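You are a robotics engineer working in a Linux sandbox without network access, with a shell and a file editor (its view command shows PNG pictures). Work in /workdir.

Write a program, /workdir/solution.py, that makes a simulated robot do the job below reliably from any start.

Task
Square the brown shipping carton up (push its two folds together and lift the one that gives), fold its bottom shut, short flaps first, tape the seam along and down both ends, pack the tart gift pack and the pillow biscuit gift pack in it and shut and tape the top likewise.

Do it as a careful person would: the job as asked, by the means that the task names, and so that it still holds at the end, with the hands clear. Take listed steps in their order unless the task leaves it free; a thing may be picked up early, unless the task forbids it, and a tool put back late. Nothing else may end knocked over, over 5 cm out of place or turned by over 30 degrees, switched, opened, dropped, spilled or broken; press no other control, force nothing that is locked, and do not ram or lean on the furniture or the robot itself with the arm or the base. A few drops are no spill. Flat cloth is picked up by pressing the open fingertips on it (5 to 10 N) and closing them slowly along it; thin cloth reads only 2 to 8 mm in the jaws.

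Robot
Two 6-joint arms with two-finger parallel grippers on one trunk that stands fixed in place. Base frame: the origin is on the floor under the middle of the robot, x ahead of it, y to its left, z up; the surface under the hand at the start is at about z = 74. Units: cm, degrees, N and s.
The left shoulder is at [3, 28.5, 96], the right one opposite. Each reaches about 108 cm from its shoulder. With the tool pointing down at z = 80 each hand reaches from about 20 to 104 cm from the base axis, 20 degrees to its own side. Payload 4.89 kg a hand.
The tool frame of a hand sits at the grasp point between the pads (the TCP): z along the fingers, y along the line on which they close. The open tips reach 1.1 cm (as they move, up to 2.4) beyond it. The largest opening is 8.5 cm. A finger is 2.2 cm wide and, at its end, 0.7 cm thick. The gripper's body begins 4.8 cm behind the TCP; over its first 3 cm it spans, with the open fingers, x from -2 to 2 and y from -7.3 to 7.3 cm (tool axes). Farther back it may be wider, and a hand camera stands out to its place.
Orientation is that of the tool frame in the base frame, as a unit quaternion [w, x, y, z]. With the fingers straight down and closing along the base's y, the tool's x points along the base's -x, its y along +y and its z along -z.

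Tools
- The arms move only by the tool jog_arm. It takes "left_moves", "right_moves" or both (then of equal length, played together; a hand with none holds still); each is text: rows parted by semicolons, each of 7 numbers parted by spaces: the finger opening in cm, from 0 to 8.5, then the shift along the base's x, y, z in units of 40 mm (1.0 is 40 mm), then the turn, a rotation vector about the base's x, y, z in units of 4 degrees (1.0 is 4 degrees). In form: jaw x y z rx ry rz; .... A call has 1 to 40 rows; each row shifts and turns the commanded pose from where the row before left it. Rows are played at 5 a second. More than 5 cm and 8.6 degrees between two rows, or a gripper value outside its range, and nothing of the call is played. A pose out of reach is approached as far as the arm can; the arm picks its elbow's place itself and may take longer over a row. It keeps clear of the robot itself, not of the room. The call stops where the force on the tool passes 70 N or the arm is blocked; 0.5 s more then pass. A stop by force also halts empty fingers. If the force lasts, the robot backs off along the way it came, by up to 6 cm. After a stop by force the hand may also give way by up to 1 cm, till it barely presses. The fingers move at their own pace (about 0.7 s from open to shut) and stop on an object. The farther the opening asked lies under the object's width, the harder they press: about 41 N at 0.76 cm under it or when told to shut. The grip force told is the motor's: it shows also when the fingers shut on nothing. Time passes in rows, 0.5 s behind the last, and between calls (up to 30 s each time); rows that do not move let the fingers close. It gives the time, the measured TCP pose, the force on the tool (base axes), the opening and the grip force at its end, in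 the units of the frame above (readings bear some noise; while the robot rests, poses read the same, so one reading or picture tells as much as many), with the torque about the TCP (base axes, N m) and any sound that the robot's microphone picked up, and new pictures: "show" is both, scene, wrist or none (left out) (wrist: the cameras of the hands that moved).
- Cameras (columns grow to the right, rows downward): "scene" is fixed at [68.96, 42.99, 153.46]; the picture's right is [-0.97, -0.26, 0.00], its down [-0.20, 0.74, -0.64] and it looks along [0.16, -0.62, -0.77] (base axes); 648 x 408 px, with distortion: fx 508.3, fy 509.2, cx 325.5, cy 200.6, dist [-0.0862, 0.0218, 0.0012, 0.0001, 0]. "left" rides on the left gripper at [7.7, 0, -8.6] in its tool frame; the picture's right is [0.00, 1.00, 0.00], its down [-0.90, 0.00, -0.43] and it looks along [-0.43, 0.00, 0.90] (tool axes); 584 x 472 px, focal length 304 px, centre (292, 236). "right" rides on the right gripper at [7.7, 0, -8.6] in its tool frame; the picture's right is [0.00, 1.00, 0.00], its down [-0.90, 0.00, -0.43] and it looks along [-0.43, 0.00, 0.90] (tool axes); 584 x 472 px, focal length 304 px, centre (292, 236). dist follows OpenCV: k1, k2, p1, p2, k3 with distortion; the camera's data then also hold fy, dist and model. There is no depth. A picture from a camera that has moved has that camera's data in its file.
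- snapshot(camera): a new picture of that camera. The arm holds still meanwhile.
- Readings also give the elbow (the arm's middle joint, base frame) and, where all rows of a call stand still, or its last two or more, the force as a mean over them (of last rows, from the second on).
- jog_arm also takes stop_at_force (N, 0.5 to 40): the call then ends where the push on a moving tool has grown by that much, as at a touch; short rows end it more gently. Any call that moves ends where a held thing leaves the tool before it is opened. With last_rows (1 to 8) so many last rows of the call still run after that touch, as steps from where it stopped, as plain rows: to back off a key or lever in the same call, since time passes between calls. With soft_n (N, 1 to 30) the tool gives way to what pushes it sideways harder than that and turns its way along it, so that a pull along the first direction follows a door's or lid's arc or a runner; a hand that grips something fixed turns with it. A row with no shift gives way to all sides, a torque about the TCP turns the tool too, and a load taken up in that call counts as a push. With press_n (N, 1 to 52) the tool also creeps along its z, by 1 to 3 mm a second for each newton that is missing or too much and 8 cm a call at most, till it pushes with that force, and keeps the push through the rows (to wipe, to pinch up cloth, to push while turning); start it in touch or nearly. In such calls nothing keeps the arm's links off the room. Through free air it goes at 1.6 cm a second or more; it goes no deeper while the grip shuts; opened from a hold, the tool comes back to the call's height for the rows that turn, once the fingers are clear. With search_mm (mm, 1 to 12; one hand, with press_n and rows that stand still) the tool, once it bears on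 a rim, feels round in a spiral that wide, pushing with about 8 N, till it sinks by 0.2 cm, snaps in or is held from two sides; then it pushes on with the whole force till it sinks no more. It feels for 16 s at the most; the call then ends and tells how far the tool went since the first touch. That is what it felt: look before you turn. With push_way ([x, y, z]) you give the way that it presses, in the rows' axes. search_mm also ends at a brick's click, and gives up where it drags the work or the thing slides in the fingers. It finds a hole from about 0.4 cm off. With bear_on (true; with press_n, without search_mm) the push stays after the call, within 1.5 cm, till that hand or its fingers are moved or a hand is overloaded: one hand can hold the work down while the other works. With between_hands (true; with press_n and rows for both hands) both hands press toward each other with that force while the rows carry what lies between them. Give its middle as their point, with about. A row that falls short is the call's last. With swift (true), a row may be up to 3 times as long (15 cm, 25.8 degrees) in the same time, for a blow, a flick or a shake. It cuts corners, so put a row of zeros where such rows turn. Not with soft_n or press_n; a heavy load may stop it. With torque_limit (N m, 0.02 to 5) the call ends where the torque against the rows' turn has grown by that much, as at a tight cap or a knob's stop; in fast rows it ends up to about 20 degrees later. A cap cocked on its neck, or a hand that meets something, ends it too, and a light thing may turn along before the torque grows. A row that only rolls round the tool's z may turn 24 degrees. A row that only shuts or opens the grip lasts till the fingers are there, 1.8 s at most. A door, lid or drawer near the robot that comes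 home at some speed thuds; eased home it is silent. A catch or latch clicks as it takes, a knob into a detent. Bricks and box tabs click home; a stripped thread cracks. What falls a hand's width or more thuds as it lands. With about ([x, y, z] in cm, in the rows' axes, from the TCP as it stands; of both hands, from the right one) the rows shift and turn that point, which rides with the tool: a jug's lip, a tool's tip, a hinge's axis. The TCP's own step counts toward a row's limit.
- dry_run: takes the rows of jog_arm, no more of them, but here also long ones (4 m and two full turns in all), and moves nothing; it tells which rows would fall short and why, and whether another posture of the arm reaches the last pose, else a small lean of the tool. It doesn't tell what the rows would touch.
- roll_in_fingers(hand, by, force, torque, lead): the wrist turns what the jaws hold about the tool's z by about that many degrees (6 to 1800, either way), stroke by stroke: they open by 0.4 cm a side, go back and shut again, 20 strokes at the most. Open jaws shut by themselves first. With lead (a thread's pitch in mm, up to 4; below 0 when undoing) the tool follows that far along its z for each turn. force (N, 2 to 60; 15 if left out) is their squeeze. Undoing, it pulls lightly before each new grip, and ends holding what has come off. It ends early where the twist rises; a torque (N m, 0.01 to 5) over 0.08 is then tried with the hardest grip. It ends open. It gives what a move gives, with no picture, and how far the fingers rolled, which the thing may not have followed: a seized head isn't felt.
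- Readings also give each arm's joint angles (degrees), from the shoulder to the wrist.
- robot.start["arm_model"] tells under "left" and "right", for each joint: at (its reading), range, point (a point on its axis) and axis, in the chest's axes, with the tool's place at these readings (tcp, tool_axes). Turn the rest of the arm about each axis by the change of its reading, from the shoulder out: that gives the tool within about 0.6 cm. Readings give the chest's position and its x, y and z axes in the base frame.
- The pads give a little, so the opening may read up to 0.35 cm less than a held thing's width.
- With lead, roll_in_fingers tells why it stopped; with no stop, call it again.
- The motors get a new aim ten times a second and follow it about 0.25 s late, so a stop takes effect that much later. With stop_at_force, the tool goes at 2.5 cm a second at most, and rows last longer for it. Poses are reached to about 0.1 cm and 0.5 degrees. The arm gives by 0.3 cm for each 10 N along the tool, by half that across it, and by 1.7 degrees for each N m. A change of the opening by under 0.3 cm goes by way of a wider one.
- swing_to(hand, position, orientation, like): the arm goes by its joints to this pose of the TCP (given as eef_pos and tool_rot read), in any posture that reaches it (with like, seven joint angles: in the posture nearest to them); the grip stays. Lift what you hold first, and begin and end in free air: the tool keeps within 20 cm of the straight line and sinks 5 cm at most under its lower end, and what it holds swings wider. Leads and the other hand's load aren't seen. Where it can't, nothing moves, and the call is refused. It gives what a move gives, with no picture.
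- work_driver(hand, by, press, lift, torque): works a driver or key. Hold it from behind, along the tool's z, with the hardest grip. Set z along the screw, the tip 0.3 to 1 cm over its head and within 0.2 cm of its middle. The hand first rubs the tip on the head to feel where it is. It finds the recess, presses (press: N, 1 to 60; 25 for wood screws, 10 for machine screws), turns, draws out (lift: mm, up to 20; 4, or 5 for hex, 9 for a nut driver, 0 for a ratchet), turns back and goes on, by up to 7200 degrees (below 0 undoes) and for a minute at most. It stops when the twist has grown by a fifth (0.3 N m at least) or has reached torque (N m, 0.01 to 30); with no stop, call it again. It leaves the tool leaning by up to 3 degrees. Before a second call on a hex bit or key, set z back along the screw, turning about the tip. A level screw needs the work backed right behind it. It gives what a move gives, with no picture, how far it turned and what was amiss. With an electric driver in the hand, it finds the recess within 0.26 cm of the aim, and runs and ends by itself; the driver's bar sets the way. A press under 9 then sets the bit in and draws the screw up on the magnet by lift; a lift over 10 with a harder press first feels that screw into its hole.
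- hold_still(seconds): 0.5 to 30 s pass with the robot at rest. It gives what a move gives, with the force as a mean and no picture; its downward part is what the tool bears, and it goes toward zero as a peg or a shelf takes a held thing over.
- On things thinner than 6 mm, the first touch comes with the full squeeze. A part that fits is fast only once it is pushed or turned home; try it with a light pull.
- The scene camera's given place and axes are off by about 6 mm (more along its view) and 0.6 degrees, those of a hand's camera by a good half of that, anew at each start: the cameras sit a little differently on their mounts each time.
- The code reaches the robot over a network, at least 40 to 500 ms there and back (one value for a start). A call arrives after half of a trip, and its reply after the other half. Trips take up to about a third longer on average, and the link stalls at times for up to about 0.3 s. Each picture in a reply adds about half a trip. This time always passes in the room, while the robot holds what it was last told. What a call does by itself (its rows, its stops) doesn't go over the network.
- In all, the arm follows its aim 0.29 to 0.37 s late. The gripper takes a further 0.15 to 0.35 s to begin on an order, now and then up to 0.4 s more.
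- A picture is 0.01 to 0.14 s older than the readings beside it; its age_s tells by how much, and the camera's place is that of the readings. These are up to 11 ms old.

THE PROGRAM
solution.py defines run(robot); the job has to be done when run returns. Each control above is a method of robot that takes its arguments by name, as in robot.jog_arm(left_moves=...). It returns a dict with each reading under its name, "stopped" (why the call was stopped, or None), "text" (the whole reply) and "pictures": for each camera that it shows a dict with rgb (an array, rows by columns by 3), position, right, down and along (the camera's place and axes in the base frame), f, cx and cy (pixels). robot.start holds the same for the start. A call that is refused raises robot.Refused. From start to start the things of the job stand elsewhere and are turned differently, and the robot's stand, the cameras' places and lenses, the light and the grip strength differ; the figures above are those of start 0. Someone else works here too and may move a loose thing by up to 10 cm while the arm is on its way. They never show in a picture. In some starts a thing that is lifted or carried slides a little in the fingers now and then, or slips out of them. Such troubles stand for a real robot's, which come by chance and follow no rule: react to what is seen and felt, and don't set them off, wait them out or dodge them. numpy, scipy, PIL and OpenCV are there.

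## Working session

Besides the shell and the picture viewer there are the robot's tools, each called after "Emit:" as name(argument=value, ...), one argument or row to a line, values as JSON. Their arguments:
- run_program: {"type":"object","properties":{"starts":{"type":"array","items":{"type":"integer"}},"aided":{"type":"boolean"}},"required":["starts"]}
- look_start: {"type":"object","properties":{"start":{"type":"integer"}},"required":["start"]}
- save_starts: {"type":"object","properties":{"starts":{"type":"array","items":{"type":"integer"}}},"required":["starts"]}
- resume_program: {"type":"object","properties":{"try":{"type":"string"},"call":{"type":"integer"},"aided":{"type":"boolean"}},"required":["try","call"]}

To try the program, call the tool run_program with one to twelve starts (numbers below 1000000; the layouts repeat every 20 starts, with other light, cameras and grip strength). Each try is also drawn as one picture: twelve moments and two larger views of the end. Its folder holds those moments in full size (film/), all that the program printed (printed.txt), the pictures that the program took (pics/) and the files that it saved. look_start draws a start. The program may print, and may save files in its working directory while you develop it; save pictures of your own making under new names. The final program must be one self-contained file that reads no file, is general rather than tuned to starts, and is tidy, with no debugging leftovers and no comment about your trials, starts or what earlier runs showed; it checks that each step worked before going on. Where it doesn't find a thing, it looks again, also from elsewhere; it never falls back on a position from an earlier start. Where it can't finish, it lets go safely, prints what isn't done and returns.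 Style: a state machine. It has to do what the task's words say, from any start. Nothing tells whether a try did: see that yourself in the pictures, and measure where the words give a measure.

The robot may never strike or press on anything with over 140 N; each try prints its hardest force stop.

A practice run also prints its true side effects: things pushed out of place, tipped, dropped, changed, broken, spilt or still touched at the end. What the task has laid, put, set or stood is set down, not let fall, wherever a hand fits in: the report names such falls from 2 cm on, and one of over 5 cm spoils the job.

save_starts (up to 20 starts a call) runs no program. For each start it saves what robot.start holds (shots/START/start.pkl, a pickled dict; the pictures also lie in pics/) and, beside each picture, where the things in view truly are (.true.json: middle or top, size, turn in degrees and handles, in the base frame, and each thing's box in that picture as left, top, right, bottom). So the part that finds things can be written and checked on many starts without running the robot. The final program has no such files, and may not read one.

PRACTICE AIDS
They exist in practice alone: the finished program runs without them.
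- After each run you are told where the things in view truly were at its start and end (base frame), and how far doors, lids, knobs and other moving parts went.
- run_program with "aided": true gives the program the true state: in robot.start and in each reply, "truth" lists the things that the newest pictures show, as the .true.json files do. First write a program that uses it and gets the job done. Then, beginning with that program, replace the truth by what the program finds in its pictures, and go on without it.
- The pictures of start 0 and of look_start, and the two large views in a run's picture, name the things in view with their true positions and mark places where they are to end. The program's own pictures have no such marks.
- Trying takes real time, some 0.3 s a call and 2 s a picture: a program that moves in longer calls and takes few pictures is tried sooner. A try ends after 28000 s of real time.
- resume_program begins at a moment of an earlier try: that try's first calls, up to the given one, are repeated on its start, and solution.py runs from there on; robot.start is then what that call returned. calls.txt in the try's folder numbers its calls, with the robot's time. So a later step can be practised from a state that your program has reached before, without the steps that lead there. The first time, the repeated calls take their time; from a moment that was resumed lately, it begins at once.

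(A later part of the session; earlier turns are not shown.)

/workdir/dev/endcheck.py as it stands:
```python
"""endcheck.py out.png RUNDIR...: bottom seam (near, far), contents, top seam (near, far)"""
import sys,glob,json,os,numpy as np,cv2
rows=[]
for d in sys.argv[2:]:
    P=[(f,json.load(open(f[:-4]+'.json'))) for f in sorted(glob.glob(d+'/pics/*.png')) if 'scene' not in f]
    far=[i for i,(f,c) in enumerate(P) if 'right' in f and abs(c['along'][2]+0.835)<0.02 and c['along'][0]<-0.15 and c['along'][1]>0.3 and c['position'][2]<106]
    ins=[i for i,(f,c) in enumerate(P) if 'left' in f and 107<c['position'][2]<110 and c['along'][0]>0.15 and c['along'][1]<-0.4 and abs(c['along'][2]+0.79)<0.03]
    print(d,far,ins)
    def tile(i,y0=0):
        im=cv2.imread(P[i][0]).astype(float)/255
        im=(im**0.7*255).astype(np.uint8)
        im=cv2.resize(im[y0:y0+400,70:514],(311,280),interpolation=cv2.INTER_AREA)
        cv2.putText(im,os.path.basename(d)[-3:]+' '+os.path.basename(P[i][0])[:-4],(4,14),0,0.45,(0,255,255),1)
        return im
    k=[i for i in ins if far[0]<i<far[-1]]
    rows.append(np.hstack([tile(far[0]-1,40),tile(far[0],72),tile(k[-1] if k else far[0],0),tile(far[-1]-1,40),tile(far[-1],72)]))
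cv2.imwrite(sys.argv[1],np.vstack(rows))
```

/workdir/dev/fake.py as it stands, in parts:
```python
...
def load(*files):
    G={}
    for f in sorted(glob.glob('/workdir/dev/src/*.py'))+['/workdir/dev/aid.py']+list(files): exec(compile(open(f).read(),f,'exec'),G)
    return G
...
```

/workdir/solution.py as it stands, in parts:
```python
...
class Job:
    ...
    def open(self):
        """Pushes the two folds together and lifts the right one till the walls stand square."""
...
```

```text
truly, at the end (base frame, cm): brown shipping carton middle [63.5, -18.9, 79.2], turned 154.0 degrees; brown shipping carton left top flap middle [72.5, -15.3, 83.9], turned to 90.0 degrees (shut 90.0, open 0.0); brown shipping carton left wall middle [75.8, -16.8, 79.2], turned to 89.5 degrees (shut 90.0, open 0.0); brown shipping carton right top flap middle [60.6, -9.5, 83.9], turned to 90.0 degrees (shut 90.0, open 0.0); brown shipping carton front top flap middle [65.1, -15.7, 84.3], turned to 90.3 degrees (shut 90.0, open 0.0); carton leaflet middle [98.5, -17.6, 87.3], turned -97.0 degrees; brown shipping carton back top flap middle [68.1, -9.1, 84.3], turned to 90.3 degrees (shut 90.0, open 0.0); brown shipping carton right wall middle [57.4, -8.0, 79.2], turned to 89.5 degrees (shut 90.0, open 0.0); brown shipping carton back wall middle [69.7, -5.9, 79.2], turned to 90.5 degrees (shut 90.0, open 0.0); blue tape gun middle [64.7, -45.5, 76.9], turned -8.0 degrees
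truly, parts that move: brown shipping carton back wall turns from 90 (shut) to 0 (open) degrees: 178 at the start, 45 to 178 on the way, 90.5 at the end; brown shipping carton back bottom flap turns from 90 (shut) to 0 (open) degrees: 0 at the start, -0.1 to 90.3 on the way, 90 at the end; brown shipping carton back top flap turns from 90 (shut) to 0 (open) degrees: 0 at the start, -51.9 to 90.3 on the way, 90.3 at the end; brown shipping carton front bottom flap turns from 90 (shut) to 0 (open) degrees: 0 at the start, 0 to 90.3 on the way, 90 at the end; brown shipping carton left wall turns from 90 (shut) to 0 (open) degrees: 2 at the start, 2 to 135 on the way, 89.5 at the end; brown shipping carton left bottom flap turns from 90 (shut) to 0 (open) degrees: 0 at the start, -26.2 to 142.5 on the way, 89.7 at the end; brown shipping carton front top flap turns from 90 (shut) to 0 (open) degrees: 0 at the start, -54.8 to 90.3 on the way, 90.3 at the end; brown shipping carton left top flap turns from 90 (shut) to 0 (open) degrees: 0 at the start, 0 to 135.6 on the way, 90 at the end
The carton is packed and taped shut.

start 730473: the program ran to its end; ended at 942 s after 311 calls; force stops 0; side effects: none; picture: runs/049_start730473/film.png
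truly, at the start (base frame, cm): brown shipping carton middle [72.4, -16.4, 74.2], turned -84.0 degrees; tart gift pack middle [70.9, 6.0, 75.9], turned 141.0 degrees; brown shipping carton inside top [68.0, -16.8, 81.3], turned -84.0 degrees; pillow biscuit gift pack middle [95.9, 4.2, 75.9], turned 25.0 degrees; brown shipping carton back bottom flap middle [65.2, -31.2, 75.1], turned to 0.0 degrees (shut 90.0, open 0.0); brown shipping carton front bottom flap middle [63.8, -17.3, 74.2], turned to 0.0 degrees (shut 90.0, open 0.0); brown shipping carton left bottom flap middle [63.9, -14.2, 74.8], turned to 0.0 degrees (shut 90.0, open 0.0); brown shipping carton back wall middle [73.8, -30.3, 75.1], turned to 178.0 degrees (shut 90.0, open 0.0); brown shipping carton left wall middle [72.1, -13.4, 74.8], turned to 2.0 degrees (shut 90.0, open 0.0); blue tape gun middle [74.4, -49.5, 76.9], turned 2.0 degrees; brown shipping carton back top flap middle [82.4, -29.4, 75.1], turned to 0.0 degrees (shut 90.0, open 0.0); brown shipping carton front top flap middle [81.0, -15.5, 74.2], turned to 0.0 degrees (shut 90.0, open 0.0); brown shipping carton left top flap middle [80.3, -12.6, 74.8], turned to 0.0 degrees (shut 90.0, open 0.0)
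truly, at the end (base frame, cm): brown shipping carton middle [63.8, -22.9, 79.2], turned 150.0 degrees; brown shipping carton left top flap middle [73.1, -19.9, 83.9], turned to 90.0 degrees (shut 90.0, open 0.0); brown shipping carton left wall middle [76.2, -21.7, 79.2], turned to 89.4 degrees (shut 90.0, open 0.0); brown shipping carton right top flap middle [61.6, -13.3, 83.9], turned to 90.0 degrees (shut 90.0, open 0.0); brown shipping carton front top flap middle [65.6, -19.8, 84.3], turned to 90.3 degrees (shut 90.0, open 0.0); brown shipping carton back top flap middle [69.1, -13.5, 84.3], turned to 90.3 degrees (shut 90.0, open 0.0); brown shipping carton right wall middle [58.5, -11.6, 79.2], turned to 89.4 degrees (shut 90.0, open 0.0); blue tape gun middle [73.9, -50.0, 76.9], turned -8.0 degrees; brown shipping carton back wall middle [70.8, -10.4, 79.2], turned to 90.6 degrees (shut 90.0, open 0.0); carton leaflet middle [107.1, -29.7, 87.3], turned -104.0 degrees
truly, parts that move: brown shipping carton back bottom flap turns from 90 (shut) to 0 (open) degrees: 0 at the start, -0.2 to 90.3 on the way, 90 at the end; brown shipping carton front bottom flap turns from 90 (shut) to 0 (open) degrees: 0 at the start, 0 to 90.3 on the way, 90 at the end; brown shipping carton left bottom flap turns from 90 (shut) to 0 (open) degrees: 0 at the start, -27.2 to 145.3 on the way, 89.7 at the end; brown shipping carton back wall turns from 90 (shut) to 0 (open) degrees: 178 at the start, 45 to 178 on the way, 90.6 at the end; brown shipping carton left wall turns from 90 (shut) to 0 (open) degrees: 2 at the start, 2 to 135 on the way, 89.4 at the end; brown shipping carton back top flap turns from 90 (shut) to 0 (open) degrees: 0 at the start, -54.4 to 90.3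 on the way, 90.3 at the end; brown shipping carton front top flap turns from 90 (shut) to 0 (open) degrees: 0 at the start, -54.5 to 90.3 on the way, 90.3 at the end; brown shipping carton left top flap turns from 90 (shut) to 0 (open) degrees: 0 at the start, 0 to 136.3 on the way, 90 at the end
The carton is packed and taped shut.

start 8809: the program ran to its end; ended at 946 s after 331 calls; force stops 0; side effects: none; picture: runs/049_start8809/film.png
truly, at the start (base frame, cm): brown shipping carton middle [82.0, -13.8, 74.2], turned -81.0 degrees; tart gift pack middle [75.3, 7.1, 75.9], turned -178.0 degrees; brown shipping carton inside top [77.6, -14.5, 81.3], turned -81.0 degrees; pillow biscuit gift pack middle [96.7, 6.0, 75.9], turned 119.0 degrees; brown shipping carton back bottom flap middle [75.7, -29.0, 75.1], turned to 0.0 degrees (shut 90.0, open 0.0); blue tape gun middle [79.3, -49.5, 76.9], turned 2.0 degrees; brown shipping carton back wall middle [84.2, -27.6, 75.1], turned to 178.0 degrees (shut 90.0, open 0.0); brown shipping carton front bottom flap middle [73.5, -15.2, 74.2], turned to 0.0 degrees (shut 90.0, open 0.0); brown shipping carton left bottom flap middle [73.4, -12.1, 74.8], turned to 0.0 degrees (shut 90.0, open 0.0); brown shipping carton back top flap middle [92.8, -26.2, 75.1], turned to 0.0 degrees (shut 90.0, open 0.0); brown shipping carton left wall middle [81.6, -10.8, 74.8], turned to 2.0 degrees (shut 90.0, open 0.0); brown shipping carton front top flap middle [90.6, -12.4, 74.2], turned to 0.0 degrees (shut 90.0, open 0.0); brown shipping carton left top flap middle [89.7, -9.5, 74.8], turned to 0.0 degrees (shut 90.0, open 0.0)
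truly, at the end (base frame, cm): brown shipping carton middle [69.0, -21.8, 79.2], turned 145.0 degrees; brown shipping carton left top flap middle [78.5, -19.8, 83.9], turned to 89.9 degrees (shut 90.0, open 0.0); brown shipping carton left wall middle [81.4, -21.8, 79.2], turned to 89.1 degrees (shut 90.0, open 0.0); brown shipping carton right top flap middle [67.7, -12.0, 83.9], turned to 89.9 degrees (shut 90.0, open 0.0); brown shipping carton front top flap middle [71.1, -18.9, 84.3], turned to 90.3 degrees (shut 90.0, open 0.0); brown shipping carton back top flap middle [75.1, -12.9, 84.3], turned to 90.3 degrees (shut 90.0, open 0.0); brown shipping carton right wall middle [64.8, -10.0, 79.2], turned to 89.1 degrees (shut 90.0, open 0.0); blue tape gun middle [79.4, -49.6, 76.9], turned -8.0 degrees; brown shipping carton back wall middle [77.2, -10.0, 79.2], turned to 90.9 degrees (shut 90.0, open 0.0); carton leaflet middle [115.1, -28.2, 87.3], turned -91.0 degrees
truly, parts that move: brown shipping carton back bottom flap turns from 90 (shut) to 0 (open) degrees: 0 at the start, -1.5 to 90.4 on the way, 90 at the end; brown shipping carton back wall turns from 90 (shut) to 0 (open) degrees: 178 at the start, 45 to 178 on the way, 90.9 at the end; brown shipping carton front bottom flap turns from 90 (shut) to 0 (open) degrees: 0 at the start, -1.5 to 90.3 on the way, 90 at the end; brown shipping carton left bottom flap turns from 90 (shut) to 0 (open) degrees: 0 at the start, -24.4 to 141.5 on the way, 89.7 at the end; brown shipping carton back top flap turns from 90 (shut) to 0 (open) degrees: 0 at the start, -52.6 to 90.3 on the way, 90.3 at the end; brown shipping carton left wall turns from 90 (shut) to 0 (open) degrees: 2 at the start, 2 to 135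 on the way, 89.1 at the end; brown shipping carton front top flap turns from 90 (shut) to 0 (open) degrees: 0 at the start, -54 to 90.3 on the way, 90.3 at the end; brown shipping carton left top flap turns from 90 (shut) to 0 (open) degrees: 0 at the start, 0 to 137.5 on the way, 89.9 at the end
The carton is packed and taped shut.

start 12590: the program ran to its end; ended at 848 s after 301 calls; force stops 0; side effects: none; picture: runs/049_start12590/film.png
truly, at the start (base frame, cm): brown shipping carton middle [73.2, -21.6, 74.2], turned -78.0 degrees; tart gift pack middle [71.9, -1.6, 75.9], turned -90.0 degrees; brown shipping carton inside top [68.8, -22.5, 81.3], turned -78.0 degrees; pillow biscuit gift pack middle [93.2, 2.0, 75.9], turned 173.0 degrees; brown shipping carton back bottom flap middle [67.7, -37.1, 75.1], turned to 0.0 degrees (shut 90.0, open 0.0); brown shipping carton back wall middle [76.1, -35.2, 75.1], turned to 178.0 degrees (shut 90.0, open 0.0); brown shipping carton back top flap middle [84.6, -33.4, 75.1], turned to 0.0 degrees (shut 90.0, open 0.0); brown shipping carton front bottom flap middle [64.8, -23.4, 74.2], turned to 0.0 degrees (shut 90.0, open 0.0); brown shipping carton left bottom flap middle [64.5, -20.4, 74.8], turned to 0.0 degrees (shut 90.0, open 0.0); blue tape gun middle [79.3, -54.5, 76.9], turned 2.0 degrees; brown shipping carton left wall middle [72.6, -18.6, 74.8], turned to 2.0 degrees (shut 90.0, open 0.0); brown shipping carton front top flap middle [81.6, -19.7, 74.2], turned to 0.0 degrees (shut 90.0, open 0.0); brown shipping carton left top flap middle [80.6, -16.9, 74.8], turned to 0.0 degrees (shut 90.0, open 0.0); carton leaflet middle [107.1, -24.4, 87.3], turned -92.0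 degrees
truly, at the end (base frame, cm): brown shipping carton middle [68.8, -26.7, 79.2], turned 143.0 degrees; brown shipping carton left top flap middle [78.3, -25.0, 83.9], turned to 89.9 degrees (shut 90.0, open 0.0); brown shipping carton left wall middle [81.2, -27.1, 79.2], turned to 89.2 degrees (shut 90.0, open 0.0); brown shipping carton right top flap middle [67.9, -16.9, 83.9], turned to 89.9 degrees (shut 90.0, open 0.0); brown shipping carton front top flap middle [71.0, -23.9, 84.3], turned to 90.3 degrees (shut 90.0, open 0.0); brown shipping carton back top flap middle [75.2, -18.0, 84.3], turned to 90.3 degrees (shut 90.0, open 0.0); blue tape gun middle [80.5, -55.0, 76.9], turned -8.0 degrees; brown shipping carton right wall middle [65.0, -14.8, 79.2], turned to 89.2 degrees (shut 90.0, open 0.0); brown shipping carton back wall middle [77.4, -15.2, 79.2], turned to 90.8 degrees (shut 90.0, open 0.0); carton leaflet middle [107.1, -24.4, 87.3], turned -92.0 degrees
truly, parts that move: brown shipping carton back bottom flap turns from 90 (shut) to 0 (open) degrees: 0 at the start, 0 to 90.3 on the way, 90 at the end; brown shipping carton back wall turns from 90 (shut) to 0 (open) degrees: 178 at the start, 45 to 178 on the way, 90.8 at the end; brown shipping carton back top flap turns from 90 (shut) to 0 (open) degrees: 0 at the start, -53.7 to 90.3 on the way, 90.3 at the end; brown shipping carton front bottom flap turns from 90 (shut) to 0 (open) degrees: 0 at the start, 0 to 90.3 on the way, 90 at the end; brown shipping carton left bottom flap turns from 90 (shut) to 0 (open) degrees: 0 at the start, -27.7 to 142.6 on the way, 89.7 at the end; brown shipping carton left wall turns from 90 (shut) to 0 (open) degrees: 2 at the start, 2 to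 135 on the way, 89.2 at the end; brown shipping carton front top flap turns from 90 (shut) to 0 (open) degrees: 0 at the start, -54.4 to 90.3 on the way, 90.3 at the end; brown shipping carton left top flap turns from 90 (shut) to 0 (open) degrees: 0 at the start, 0 to 135.4 on the way, 89.9 at the end
The carton is packed and taped shut.

start 66014: the program ran to its end; ended at 847 s after 323 calls; force stops 0; side effects: none; picture: runs/049_start66014/film.png
truly, at the start (base frame, cm): brown shipping carton middle [74.1, -11.4, 74.2], turned -94.0 degrees; tart gift pack middle [74.3, 9.2, 75.9], turned -20.0 degrees; brown shipping carton inside top [69.7, -11.1, 81.3], turned -94.0 degrees; pillow biscuit gift pack middle [92.2, 9.7, 75.9], turned 128.0 degrees; brown shipping carton back bottom flap middle [64.4, -24.7, 75.1], turned to 0.0 degrees (shut 90.0, open 0.0); brown shipping carton front bottom flap middle [65.5, -10.7, 74.2], turned to 0.0 degrees (shut 90.0, open 0.0); brown shipping carton left bottom flap middle [66.1, -7.8, 74.8], turned to 0.0 degrees (shut 90.0, open 0.0); brown shipping carton back wall middle [73.0, -25.3, 75.1], turned to 178.0 degrees (shut 90.0, open 0.0); brown shipping carton left wall middle [74.3, -8.4, 74.8], turned to 2.0 degrees (shut 90.0, open 0.0); brown shipping carton back top flap middle [81.6, -26.0, 75.1], turned to 0.0 degrees (shut 90.0, open 0.0); brown shipping carton front top flap middle [82.7, -12.1, 74.2], turned to 0.0 degrees (shut 90.0, open 0.0); brown shipping carton left top flap middle [82.6, -9.0, 74.8], turned to 0.0 degrees (shut 90.0, open 0.0)
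truly, at the end (base frame, cm): brown shipping carton middle [69.5, -17.1, 79.2], turned 146.0 degrees; brown shipping carton left top flap middle [78.9, -14.8, 83.9], turned to 90.0 degrees (shut 90.0, open 0.0); brown shipping carton left wall middle [81.9, -16.7, 79.2], turned to 89.1 degrees (shut 90.0, open 0.0); brown shipping carton right top flap middle [67.9, -7.4, 83.9], turned to 90.0 degrees (shut 90.0, open 0.0); brown shipping carton front top flap middle [71.5, -14.2, 84.3], turned to 90.3 degrees (shut 90.0, open 0.0); brown shipping carton back top flap middle [75.3, -8.0, 84.3], turned to 90.3 degrees (shut 90.0, open 0.0); brown shipping carton right wall middle [64.9, -5.5, 79.2], turned to 89.1 degrees (shut 90.0, open 0.0); blue tape gun middle [79.9, -44.6, 76.9], turned -8.0 degrees; brown shipping carton back wall middle [77.3, -5.1, 79.2], turned to 90.9 degrees (shut 90.0, open 0.0); carton leaflet middle [117.6, -15.2, 87.3], turned -90.0 degrees
truly, parts that move: brown shipping carton back bottom flap turns from 90 (shut) to 0 (open) degrees: 0 at the start, -1.5 to 90.3 on the way, 90 at the end; brown shipping carton front bottom flap turns from 90 (shut) to 0 (open) degrees: 0 at the start, -1.5 to 90.3 on the way, 90 at the end; brown shipping carton left bottom flap turns from 90 (shut) to 0 (open) degrees: 0 at the start, -25.9 to 143.3 on the way, 89.7 at the end; brown shipping carton back wall turns from 90 (shut) to 0 (open) degrees: 178 at the start, 45 to 178 on the way, 90.9 at the end; brown shipping carton left wall turns from 90 (shut) to 0 (open) degrees: 2 at the start, 2 to 135 on the way, 89.1 at the end; brown shipping carton back top flap turns from 90 (shut) to 0 (open) degrees: 0 at the start, -52.6 to 90.3 on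 the way, 90.3 at the end; brown shipping carton front top flap turns from 90 (shut) to 0 (open) degrees: 0 at the start, -54.1 to 90.3 on the way, 90.3 at the end; brown shipping carton left top flap turns from 90 (shut) to 0 (open) degrees: 0 at the start, 0 to 136.1 on the way, 90 at the end
The carton is packed and taped shut.

start 254417: the program ran to its end; ended at 939 s after 303 calls; force stops 0; side effects: none; picture: runs/049_start254417/film.png
truly, at the start (base frame, cm): brown shipping carton middle [74.7, -17.0, 74.2], turned -77.0 degrees; tart gift pack middle [67.9, 3.3, 75.9], turned -22.0 degrees; brown shipping carton inside top [70.3, -18.0, 81.3], turned -77.0 degrees; pillow biscuit gift pack middle [86.9, 3.2, 75.9], turned 105.0 degrees; brown shipping carton back bottom flap middle [69.5, -32.6, 75.1], turned to 0.0 degrees (shut 90.0, open 0.0); brown shipping carton front bottom flap middle [66.3, -19.0, 74.2], turned to 0.0 degrees (shut 90.0, open 0.0); brown shipping carton left bottom flap middle [65.9, -16.0, 74.8], turned to 0.0 degrees (shut 90.0, open 0.0); brown shipping carton back wall middle [77.9, -30.6, 75.1], turned to 178.0 degrees (shut 90.0, open 0.0); brown shipping carton left wall middle [74.0, -14.1, 74.8], turned to 2.0 degrees (shut 90.0, open 0.0); blue tape gun middle [74.3, -49.5, 76.9], turned 2.0 degrees; brown shipping carton back top flap middle [86.3, -28.7, 75.1], turned to 0.0 degrees (shut 90.0, open 0.0); brown shipping carton left top flap middle [82.0, -12.2, 74.8], turned to 0.0 degrees (shut 90.0, open 0.0); brown shipping carton front top flap middle [83.1, -15.0, 74.2], turned to 0.0 degrees (shut 90.0, open 0.0)
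truly, at the end (base frame, cm): brown shipping carton middle [65.4, -23.4, 79.2], turned 151.0 degrees; brown shipping carton left top flap middle [74.6, -20.3, 83.9], turned to 90.0 degrees (shut 90.0, open 0.0); brown shipping carton left wall middle [77.7, -22.0, 79.2], turned to 89.3 degrees (shut 90.0, open 0.0); brown shipping carton right top flap middle [63.1, -13.8, 83.9], turned to 90.0 degrees (shut 90.0, open 0.0); brown shipping carton front top flap middle [67.1, -20.3, 84.3], turned to 90.3 degrees (shut 90.0, open 0.0); brown shipping carton back top flap middle [70.5, -13.9, 84.3], turned to 90.3 degrees (shut 90.0, open 0.0); brown shipping carton right wall middle [60.0, -12.1, 79.2], turned to 89.3 degrees (shut 90.0, open 0.0); blue tape gun middle [74.6, -50.2, 76.9], turned -8.0 degrees; brown shipping carton back wall middle [72.3, -10.8, 79.2], turned to 90.7 degrees (shut 90.0, open 0.0); carton leaflet middle [113.0, -13.7, 87.3], turned -85.0 degrees
truly, parts that move: brown shipping carton back bottom flap turns from 90 (shut) to 0 (open) degrees: 0 at the start, -0.1 to 90.3 on the way, 90 at the end; brown shipping carton front bottom flap turns from 90 (shut) to 0 (open) degrees: 0 at the start, 0 to 90.3 on the way, 90 at the end; brown shipping carton left bottom flap turns from 90 (shut) to 0 (open) degrees: 0 at the start, -25.5 to 142.6 on the way, 89.7 at the end; brown shipping carton back wall turns from 90 (shut) to 0 (open) degrees: 178 at the start, 45 to 178 on the way, 90.7 at the end; brown shipping carton left wall turns from 90 (shut) to 0 (open) degrees: 2 at the start, 2 to 135 on the way, 89.3 at the end; brown shipping carton back top flap turns from 90 (shut) to 0 (open) degrees: 0 at the start, -52.8 to 90.3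 on the way, 90.3 at the end; brown shipping carton left top flap turns from 90 (shut) to 0 (open) degrees: 0 at the start, 0 to 136.5 on the way, 90 at the end; brown shipping carton front top flap turns from 90 (shut) to 0 (open) degrees: 0 at the start, -54.5 to 90.3 on the way, 90.3 at the end
The carton is packed and taped shut.

start 9100: the program ran to its end; ended at 1087 s after 333 calls; force stops 0; side effects: none; picture: runs/049_start9100/film.png
truly, at the start (base frame, cm): brown shipping carton middle [89.2, -16.5, 74.2], turned -124.0 degrees; tart gift pack middle [71.5, 0.3, 75.9], turned 172.0 degrees; brown shipping carton inside top [85.5, -14.0, 81.3], turned -124.0 degrees; pillow biscuit gift pack middle [93.7, 0.8, 75.9], turned -11.0 degrees; brown shipping carton right bottom flap middle [72.9, -26.0, 74.4], turned to -0.0 degrees (shut 90.0, open 0.0); brown shipping carton back bottom flap middle [74.2, -23.3, 75.1], turned to 0.0 degrees (shut 90.0, open 0.0); brown shipping carton right wall middle [79.7, -30.6, 74.4], turned to 2.0 degrees (shut 90.0, open 0.0); brown shipping carton back wall middle [81.4, -28.1, 75.1], turned to 178.0 degrees (shut 90.0, open 0.0); blue tape gun middle [79.3, -49.5, 76.9], turned 2.0 degrees; brown shipping carton right top flap middle [86.6, -35.2, 74.4], turned to -0.0 degrees (shut 90.0, open 0.0); brown shipping carton back top flap middle [88.6, -32.9, 75.1], turned to 0.0 degrees (shut 90.0, open 0.0); brown shipping carton front bottom flap middle [82.0, -11.7, 74.2], turned to 0.0 degrees (shut 90.0, open 0.0); brown shipping carton left bottom flap middle [84.1, -9.4, 74.8], turned to 0.0 degrees (shut 90.0, open 0.0); brown shipping carton left wall middle [90.9, -14.0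, 74.8], turned to 2.0 degrees (shut 90.0, open 0.0); brown shipping carton front top flap middle [96.4, -21.3, 74.2], turned to 0.0 degrees (shut 90.0, open 0.0); brown shipping carton left top flap middle [97.7, -18.6, 74.8], turned to 0.0 degrees (shut 90.0, open 0.0)
truly, at the end (base frame, cm): brown shipping carton middle [69.2, -22.0, 79.2], turned 147.0 degrees; brown shipping carton left top flap middle [78.6, -19.6, 83.9], turned to 89.9 degrees (shut 90.0, open 0.0); brown shipping carton left wall middle [81.6, -21.5, 79.2], turned to 89.3 degrees (shut 90.0, open 0.0); brown shipping carton right top flap middle [67.5, -12.3, 83.9], turned to 89.9 degrees (shut 90.0, open 0.0); brown shipping carton front top flap middle [71.2, -19.0, 84.3], turned to 90.2 degrees (shut 90.0, open 0.0); brown shipping carton back top flap middle [75.0, -12.9, 84.3], turned to 90.3 degrees (shut 90.0, open 0.0); brown shipping carton right wall middle [64.5, -10.4, 79.2], turned to 89.3 degrees (shut 90.0, open 0.0); blue tape gun middle [79.3, -50.1, 76.9], turned -8.0 degrees; brown shipping carton back wall middle [76.9, -9.9, 79.2], turned to 90.7 degrees (shut 90.0, open 0.0); carton leaflet middle [115.2, -21.5, 87.3], turned -98.0 degrees
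truly, parts that move: brown shipping carton right bottom flap turns from 90 (shut) to 0 (open) degrees: -0 at the start, -2.1 to 139.1 on the way, 89.7 at the end; brown shipping carton back bottom flap turns from 90 (shut) to 0 (open) degrees: 0 at the start, 0 to 90.3 on the way, 90 at the end; brown shipping carton right wall turns from 90 (shut) to 0 (open) degrees: 2 at the start, 2 to 135 on the way, 89.3 at the end; brown shipping carton back wall turns from 90 (shut) to 0 (open) degrees: 178 at the start, 45 to 178 on the way, 90.7 at the end; brown shipping carton right top flap turns from 90 (shut) to 0 (open) degrees: -0 at the start, -0 to 134.3 on the way, 89.9 at the end; brown shipping carton back top flap turns from 90 (shut) to 0 (open) degrees: 0 at the start, -53.5 to 90.3 on the way, 90.3 at the end; brown shipping carton front bottom flap turns from 90 (shut) to 0 (open) degrees: 0 at the start, 0 to 90.3 on the way, 90 at the end; brown shipping carton left bottom flap turns from 90 (shut) to 0 (open) degrees: 0 at the start, -27.2 to 143.5 on the way, 89.7 at the end
bring pack: the pillow pack is no longer where it was seen
The carton is packed and taped shut.

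start 40283: the program ran to its end; ended at 849 s after 299 calls; force stops 0; side effects: none; picture: runs/049_start40283/film.png
truly, at the start (base frame, cm): brown shipping carton middle [78.1, -11.1, 74.2], turned -76.0 degrees; tart gift pack middle [75.8, 5.2, 75.9], turned 11.0 degrees; brown shipping carton inside top [73.8, -12.2, 81.3], turned -76.0 degrees; pillow biscuit gift pack middle [93.3, 8.4, 75.9], turned -1.0 degrees; brown shipping carton back bottom flap middle [73.1, -26.8, 75.1], turned to 0.0 degrees (shut 90.0, open 0.0); brown shipping carton back wall middle [81.5, -24.7, 75.1], turned to 178.0 degrees (shut 90.0, open 0.0); blue tape gun middle [79.3, -44.5, 76.9], turned 2.0 degrees; brown shipping carton back top flap middle [89.8, -22.7, 75.1], turned to 0.0 degrees (shut 90.0, open 0.0); brown shipping carton front bottom flap middle [69.7, -13.2, 74.2], turned to 0.0 degrees (shut 90.0, open 0.0); brown shipping carton left bottom flap middle [69.4, -10.2, 74.8], turned to 0.0 degrees (shut 90.0, open 0.0); brown shipping carton left wall middle [77.4, -8.2, 74.8], turned to 2.0 degrees (shut 90.0, open 0.0); brown shipping carton front top flap middle [86.5, -9.1, 74.2], turned to 0.0 degrees (shut 90.0, open 0.0); brown shipping carton left top flap middle [85.4, -6.2, 74.8], turned to 0.0 degrees (shut 90.0, open 0.0); carton leaflet middle [108.8, -26.8, 87.3], turned -85.0 degrees
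truly, at the end (base frame, cm): brown shipping carton middle [68.8, -18.1, 79.2], turned 147.0 degrees; brown shipping carton left top flap middle [78.2, -15.7, 83.9], turned to 89.9 degrees (shut 90.0, open 0.0); brown shipping carton left wall middle [81.2, -17.6, 79.2], turned to 89.1 degrees (shut 90.0, open 0.0); brown shipping carton right top flap middle [67.1, -8.3, 83.9], turned to 89.9 degrees (shut 90.0, open 0.0); brown shipping carton front top flap middle [70.7, -15.1, 84.3], turned to 90.3 degrees (shut 90.0, open 0.0); brown shipping carton back top flap middle [74.5, -8.9, 84.3], turned to 90.3 degrees (shut 90.0, open 0.0); brown shipping carton right wall middle [64.1, -6.4, 79.2], turned to 89.1 degrees (shut 90.0, open 0.0); blue tape gun middle [79.5, -45.1, 76.9], turned -8.0 degrees; carton leaflet middle [108.8, -26.8, 87.3], turned -85.0 degrees; brown shipping carton back wall middle [76.5, -5.9, 79.2], turned to 90.9 degrees (shut 90.0, open 0.0)
truly, parts that move: brown shipping carton back bottom flap turns from 90 (shut) to 0 (open) degrees: 0 at the start, -0.1 to 90.3 on the way, 90 at the end; brown shipping carton back wall turns from 90 (shut) to 0 (open) degrees: 178 at the start, 45 to 178 on the way, 90.9 at the end; brown shipping carton back top flap turns from 90 (shut) to 0 (open) degrees: 0 at the start, -54.8 to 90.3 on the way, 90.3 at the end; brown shipping carton front bottom flap turns from 90 (shut) to 0 (open) degrees: 0 at the start, 0 to 90.3 on the way, 90 at the end; brown shipping carton left bottom flap turns from 90 (shut) to 0 (open) degrees: 0 at the start, -26.9 to 143.2 on the way, 89.7 at the end; brown shipping carton left wall turns from 90 (shut) to 0 (open) degrees: 2 at the start, 2 to 135 on the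 way, 89.1 at the end; brown shipping carton front top flap turns from 90 (shut) to 0 (open) degrees: 0 at the start, -52.3 to 90.3 on the way, 90.3 at the end; brown shipping carton left top flap turns from 90 (shut) to 0 (open) degrees: 0 at the start, 0 to 137.3 on the way, 89.9 at the end
The carton is packed and taped shut.

start 577732: the program ran to its end; ended at 885 s after 323 calls; force stops 0; side effects: none; picture: runs/049_start577732/film.png
truly, at the start (base frame, cm): brown shipping carton middle [81.9, -6.7, 74.2], turned -69.0 degrees; tart gift pack middle [64.7, 12.2, 75.9], turned 125.0 degrees; brown shipping carton inside top [77.8, -8.3, 81.3], turned -69.0 degrees; pillow biscuit gift pack middle [91.6, 14.9, 75.9], turned -8.0 degrees; blue tape gun middle [74.3, -39.5, 76.9], turned 2.0 degrees; brown shipping carton back bottom flap middle [78.9, -22.9, 75.1], turned to 0.0 degrees (shut 90.0, open 0.0); brown shipping carton front bottom flap middle [73.9, -9.8, 74.2], turned to 0.0 degrees (shut 90.0, open 0.0); brown shipping carton left bottom flap middle [73.2, -6.9, 74.8], turned to 0.0 degrees (shut 90.0, open 0.0); brown shipping carton back wall middle [87.0, -19.8, 75.1], turned to 178.0 degrees (shut 90.0, open 0.0); brown shipping carton left wall middle [80.8, -3.9, 74.8], turned to 2.0 degrees (shut 90.0, open 0.0)
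truly, at the end (base frame, cm): brown shipping carton middle [64.8, -14.1, 79.2], turned 154.0 degrees; brown shipping carton left top flap middle [73.9, -10.6, 83.9], turned to 90.0 degrees (shut 90.0, open 0.0); brown shipping carton left wall middle [77.1, -12.2, 79.2], turned to 89.5 degrees (shut 90.0, open 0.0); brown shipping carton right top flap middle [62.1, -4.7, 83.9], turned to 90.0 degrees (shut 90.0, open 0.0); brown shipping carton front top flap middle [66.4, -10.9, 84.3], turned to 90.3 degrees (shut 90.0, open 0.0); brown shipping carton back top flap middle [69.5, -4.4, 84.3], turned to 90.3 degrees (shut 90.0, open 0.0); brown shipping carton right wall middle [58.9, -3.1, 79.2], turned to 89.5 degrees (shut 90.0, open 0.0); blue tape gun middle [74.0, -39.5, 76.9], turned -8.0 degrees; brown shipping carton back wall middle [71.1, -1.2, 79.2], turned to 90.5 degrees (shut 90.0, open 0.0); carton leaflet middle [114.0, -6.6, 87.3], turned -91.0 degrees
truly, parts that move: brown shipping carton back bottom flap turns from 90 (shut) to 0 (open) degrees: 0 at the start, -1.5 to 90.3 on the way, 90 at the end; brown shipping carton front bottom flap turns from 90 (shut) to 0 (open) degrees: 0 at the start, -1.5 to 90.3 on the way, 90 at the end; brown shipping carton left bottom flap turns from 90 (shut) to 0 (open) degrees: 0 at the start, -27 to 143 on the way, 89.7 at the end; brown shipping carton back wall turns from 90 (shut) to 0 (open) degrees: 178 at the start, 45 to 178 on the way, 90.5 at the end; brown shipping carton left wall turns from 90 (shut) to 0 (open) degrees: 2 at the start, 2 to 135 on the way, 89.5 at the end; brown shipping carton left top flap turns from 90 (shut) to 0 (open) degrees: 0 at the start, 0 to 136.5 on the way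, 90 at the end; brown shipping carton front top flap turns from 90 (shut) to 0 (open) degrees: 0 at the start, -55.1 to 90.3 on the way, 90.3 at the end; brown shipping carton back top flap turns from 90 (shut) to 0 (open) degrees: 0 at the start, -54.9 to 90.3 on the way, 90.3 at the end
The carton is packed and taped shut.
```

```bash
cd /workdir; D=(runs/049_start{3315,47118,5205,91268,730473,8809,12590,66014,254417,9100,40283,577732}); python3 dev/endcheck.py v/e1.png ${D[@]:0:6}; python3 dev/endcheck.py v/e2.png ${D[@]:6:6}; python3 - <<'EOF'
import glob,json,os
def L(d): return [(os.path.basename(f)[:-4],json.load(open(f[:-4]+'.json'))) for f in sorted(glob.glob(d+'/pics/*.png')) if 'scene' not in f]
for d in sorted(glob.glob('runs/04[789]_*')):
    P=L(d)
    grips=[n[:3] for n,c in P if 'right' in n and c['position'][2]<95 and c['position'][1]<-30 and abs(c['along'][2]+0.34)<0.03]
    other=[n[:3] for n,c in P if 'right' in n and c['position'][2]<96 and abs(c['along'][2]+0.34)>=0.03]
    if len(grips)!=2 or other: print(d,'gun grips',grips,'other low right views',other)
EOF
for d in runs/04[789]_*; do cmp -s $d/solution.py solution.py || echo differs $d; done; grep -nE "open\(|pickle|truth|imwrite|TODO|start [0-9]" solution.py
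```

```text
runs/049_start3315 [34, 79] [53, 60]
runs/049_start47118 [35, 80] [54, 61]
runs/049_start5205 [42, 87] [61, 68]
runs/049_start91268 [35, 65, 80] [54, 61]
runs/049_start730473 [34, 81] [53, 62]
runs/049_start8809 [39, 86] [58, 67]
runs/049_start12590 [34, 64, 79] [53, 60]
runs/049_start66014 [35, 65, 84] [54, 61]
runs/049_start254417 [35, 80] [54, 61]
runs/049_start9100 [39, 90] [58, 71]
runs/049_start40283 [34, 79] [53, 60]
runs/049_start577732 [43, 88] [62, 69]
runs/047_start201 gun grips ['114', '184', '293'] other low right views ['012', '030', '052', '197']
runs/047_start202 gun grips ['111', '181', '291'] other low right views ['011', '027', '049', '194']
runs/047_start203 gun grips ['113', '293'] other low right views ['012', '028', '050', '196']
runs/047_start204 gun grips ['112', '308'] other low right views ['011', '027', '049', '200']
runs/047_start205 gun grips ['141', '212', '319'] other low right views ['012', '027', '042', '058', '080', '225']
runs/047_start206 gun grips ['112', '291'] other low right views ['012', '028', '050', '195']
runs/047_start207 gun grips ['115', '291'] other low right views ['015', '031', '053', '181', '194']
runs/047_start208 gun grips ['111', '182', '292'] other low right views ['011', '027', '049', '195']
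runs/047_start209 gun grips ['111', '180', '300'] other low right views ['011', '027', '049', '193']
runs/047_start210 gun grips ['114', '185', '295'] other low right views ['012', '028', '050', '198']
runs/048_start211 gun grips ['111', '303'] other low right views ['012', '028', '049', '185', '198']
runs/048_start212 gun grips ['115', '292'] other low right views ['012', '030', '052', '196']
runs/048_start213 gun grips ['113', '180', '301'] other low right views ['012', '028', '050', '193']
runs/048_start214 gun grips ['114', '291', '309'] other low right views ['012', '028', '050', '197']
runs/048_start215 gun grips ['113', '322'] other low right views ['012', '028', '050', '196']
runs/048_start216 gun grips ['114', '292'] other low right views ['012', '028', '050', '195']
runs/048_start217 gun grips ['113', '290', '308'] other low right views ['012', '028', '050', '183', '196']
runs/048_start218 gun grips ['116', '187', '314'] other low right views ['016', '032', '054', '200']
runs/048_start219 gun grips ['114', '187', '201', '298'] other low right views ['012', '028', '050']
runs/048_start220 gun grips ['112', '186', '305'] other low right views ['011', '028', '050', '199']
runs/049_start12590 gun grips ['113', '184', '197', '293'] other low right views ['012', '028', '050']
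runs/049_start254417 gun grips ['115', '185', '199', '293'] other low right views ['012', '028', '050']
runs/049_start3315 gun grips ['111', '287'] other low right views ['011', '027', '049', '178', '191']
runs/049_start40283 gun grips ['112', '193', '290'] other low right views ['012', '028', '050']
runs/049_start47118 gun grips ['113', '182', '195', '290'] other low right views ['012', '028', '050']
runs/049_start5205 gun grips ['141', '206', '315'] other low right views ['012', '027', '042', '058', '079', '219']
runs/049_start577732 gun grips ['142', '319'] other low right views ['011', '028', '043', '059', '080', '224']
runs/049_start66014 gun grips ['112', '294', '316'] other low right views ['011', '027', '049', '199']
runs/049_start730473 gun grips ['113', '184', '306'] other low right views ['012', '028', '050', '197']
runs/049_start8809 gun grips ['113', '137', '206', '219', '327'] other low right views ['012', '028', '050']
runs/049_start9100 gun grips ['129', '199', '330'] other low right views ['012', '029', '045', '067', '212']
runs/049_start91268 gun grips ['111', '181', '291'] other low right views ['011', '027', '049', '194']
1144:    def open(self):
```

View /workdir/v/e1.png

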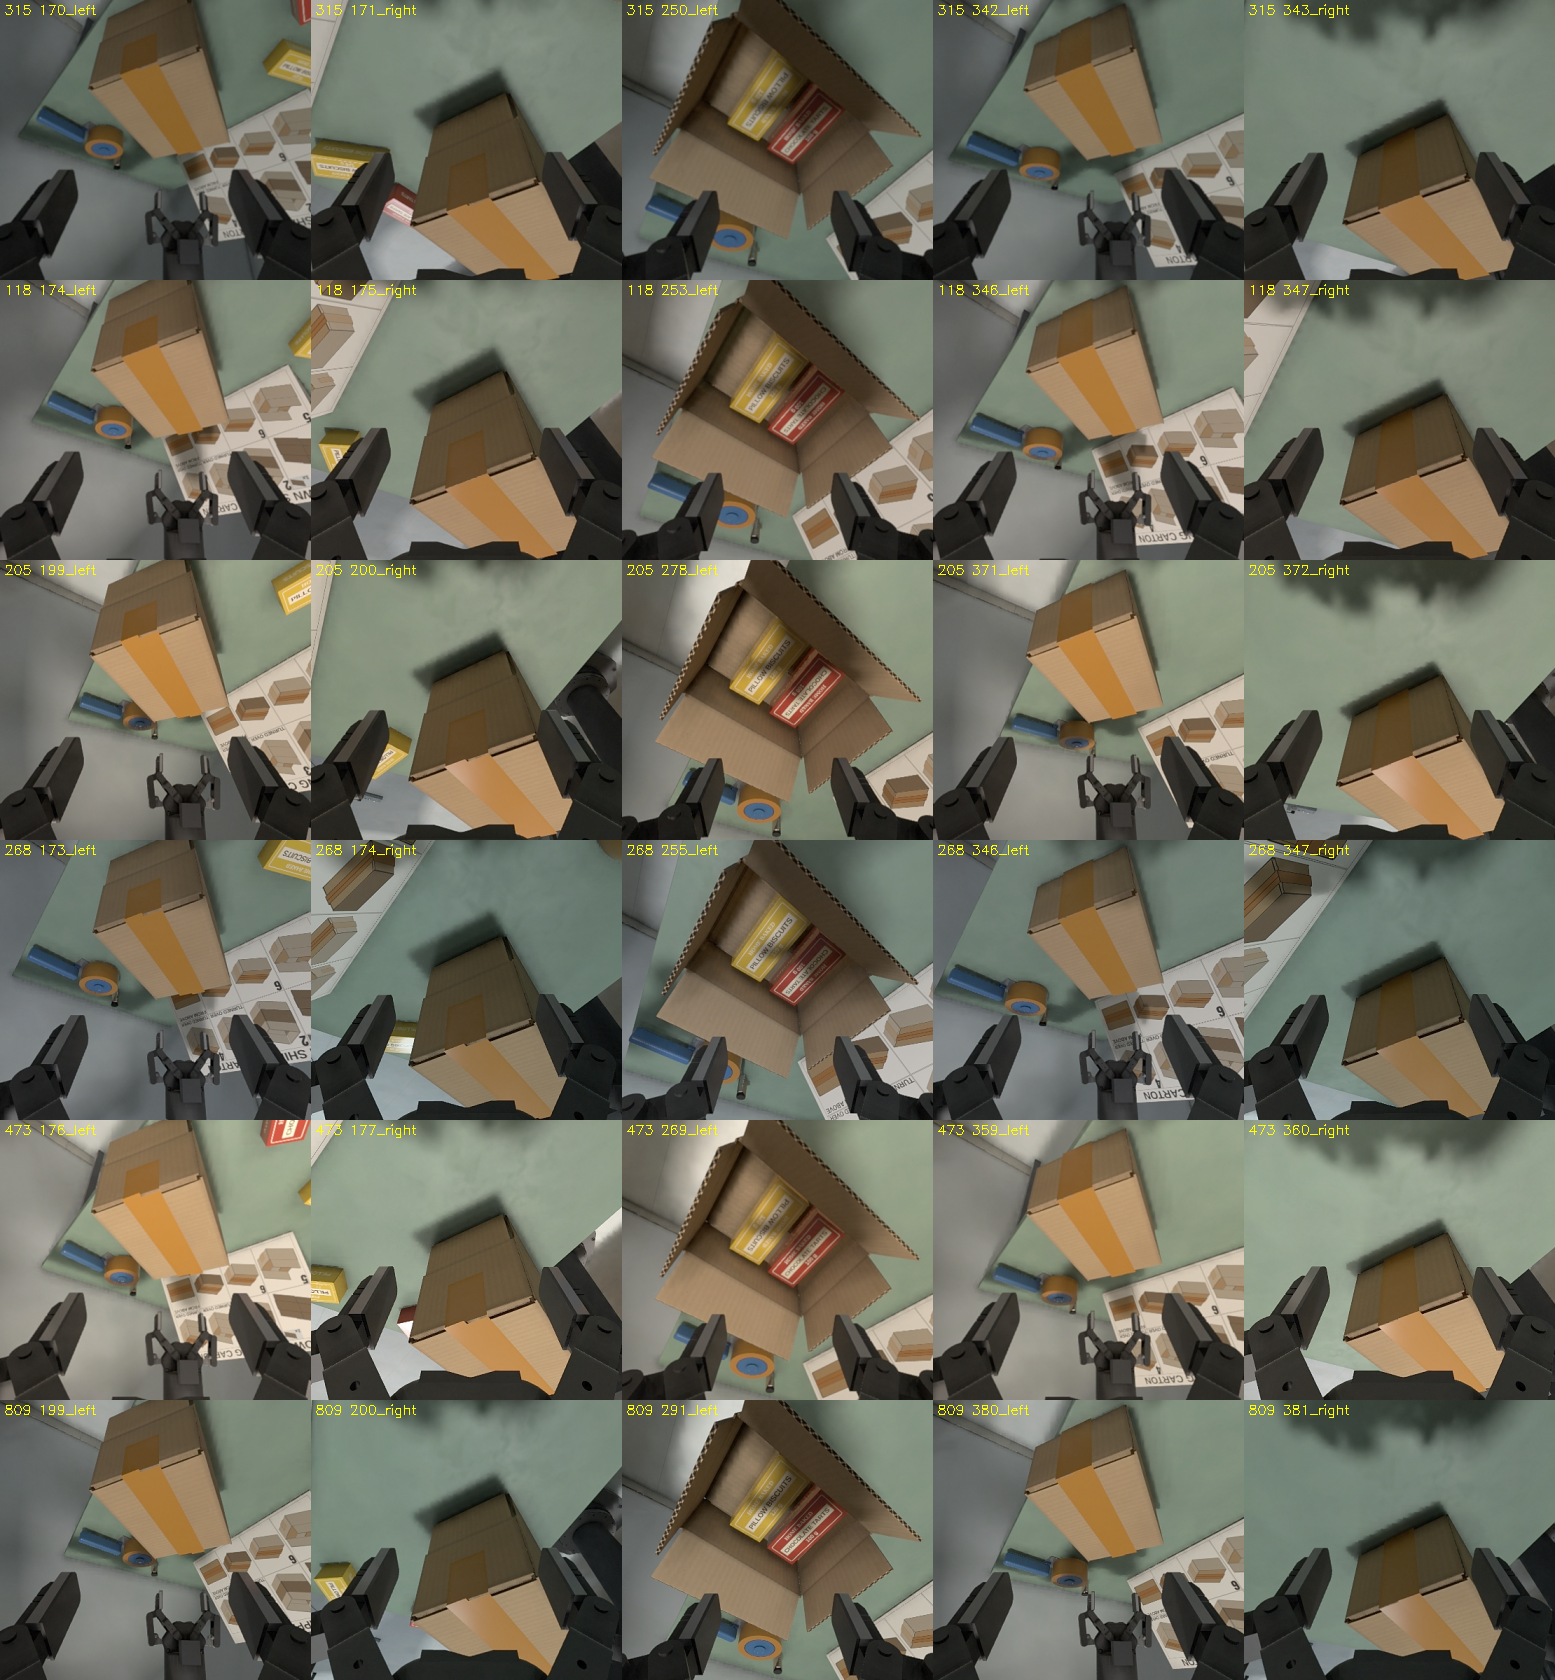

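View /workdir/v/e2.png

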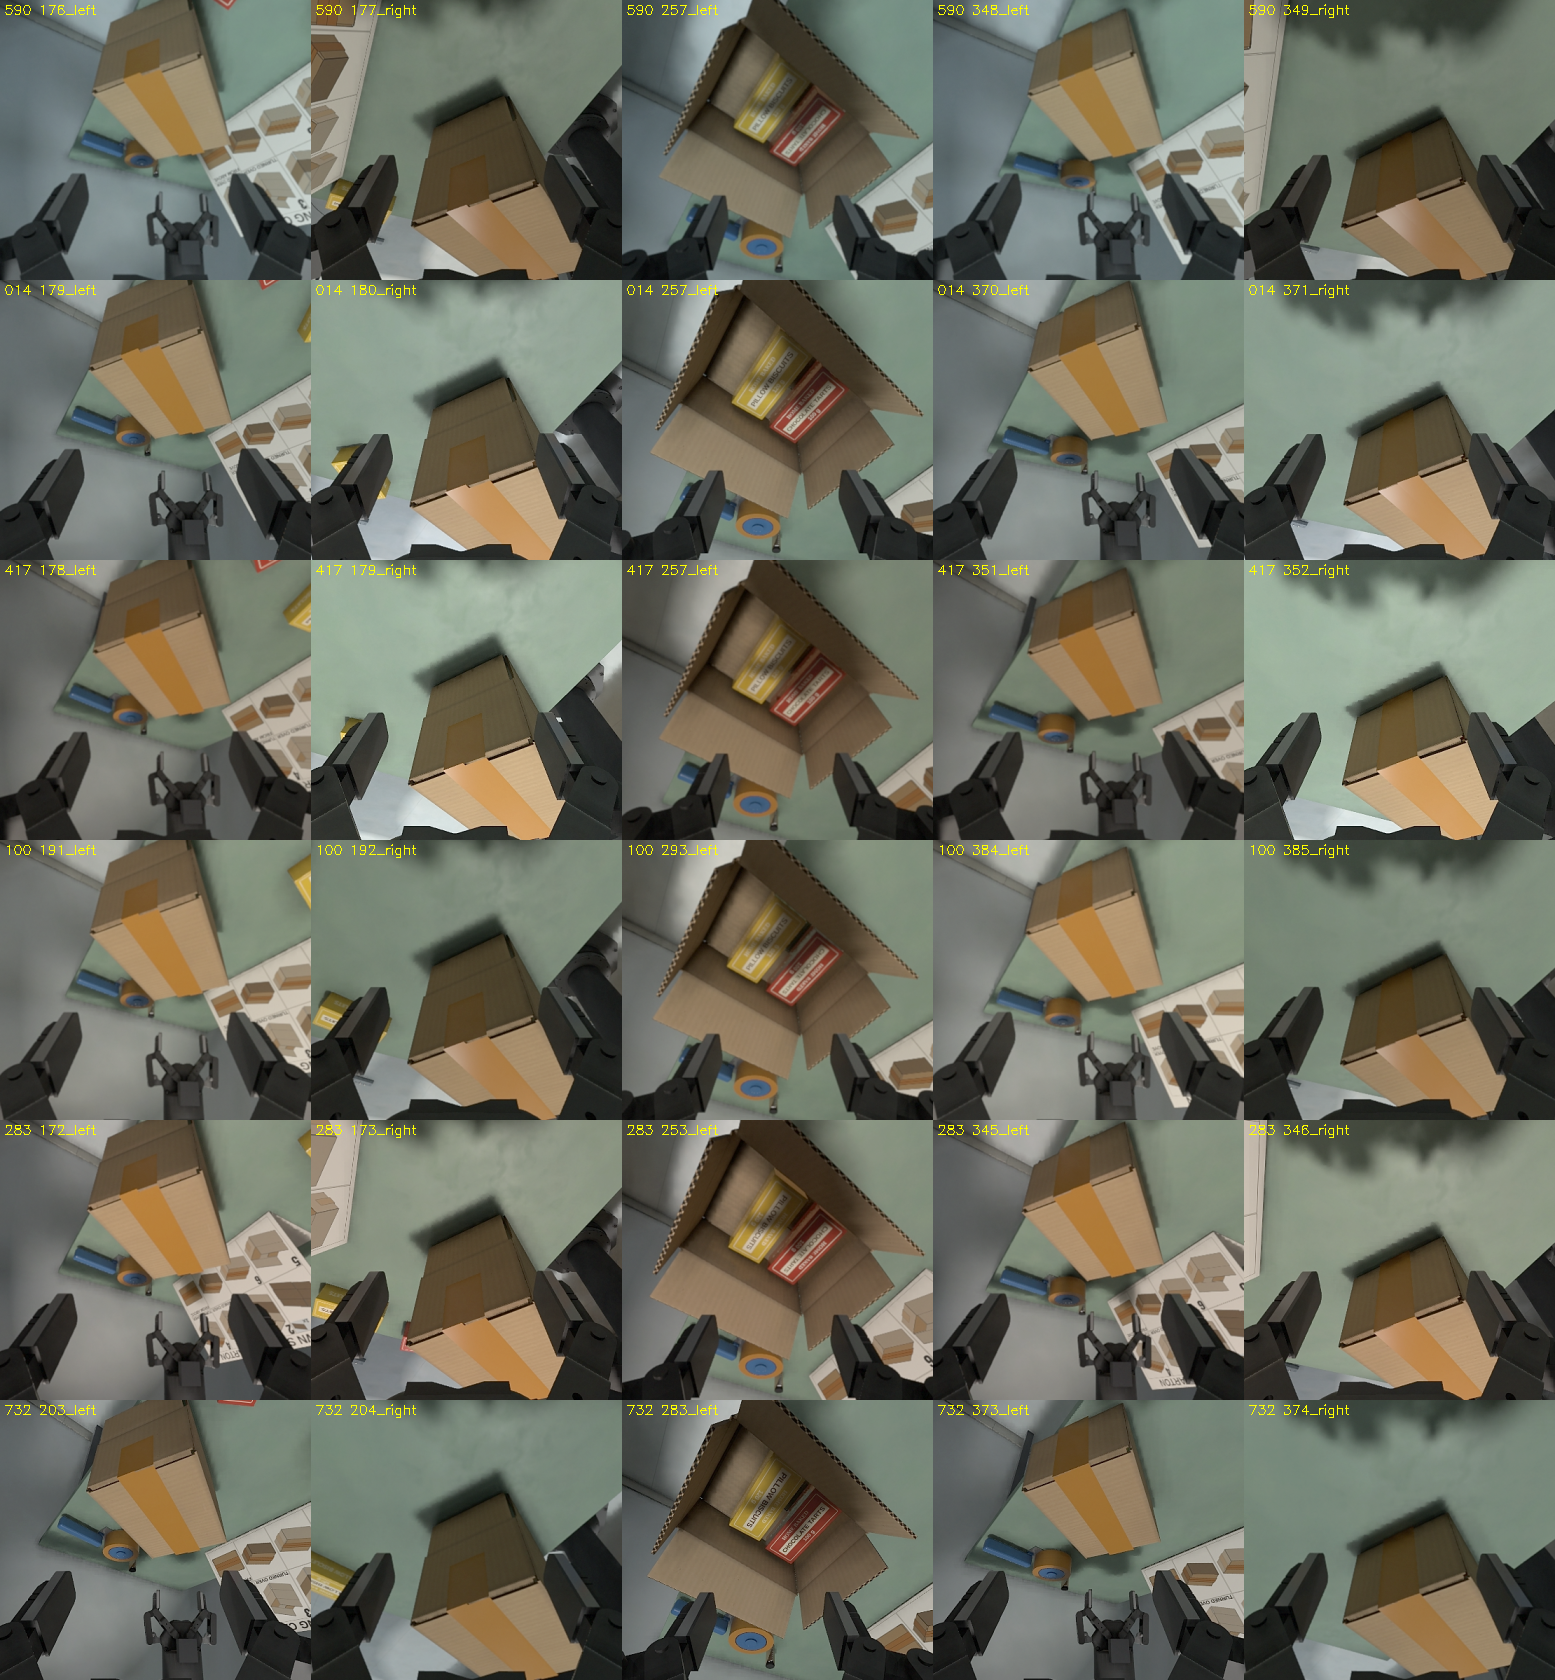

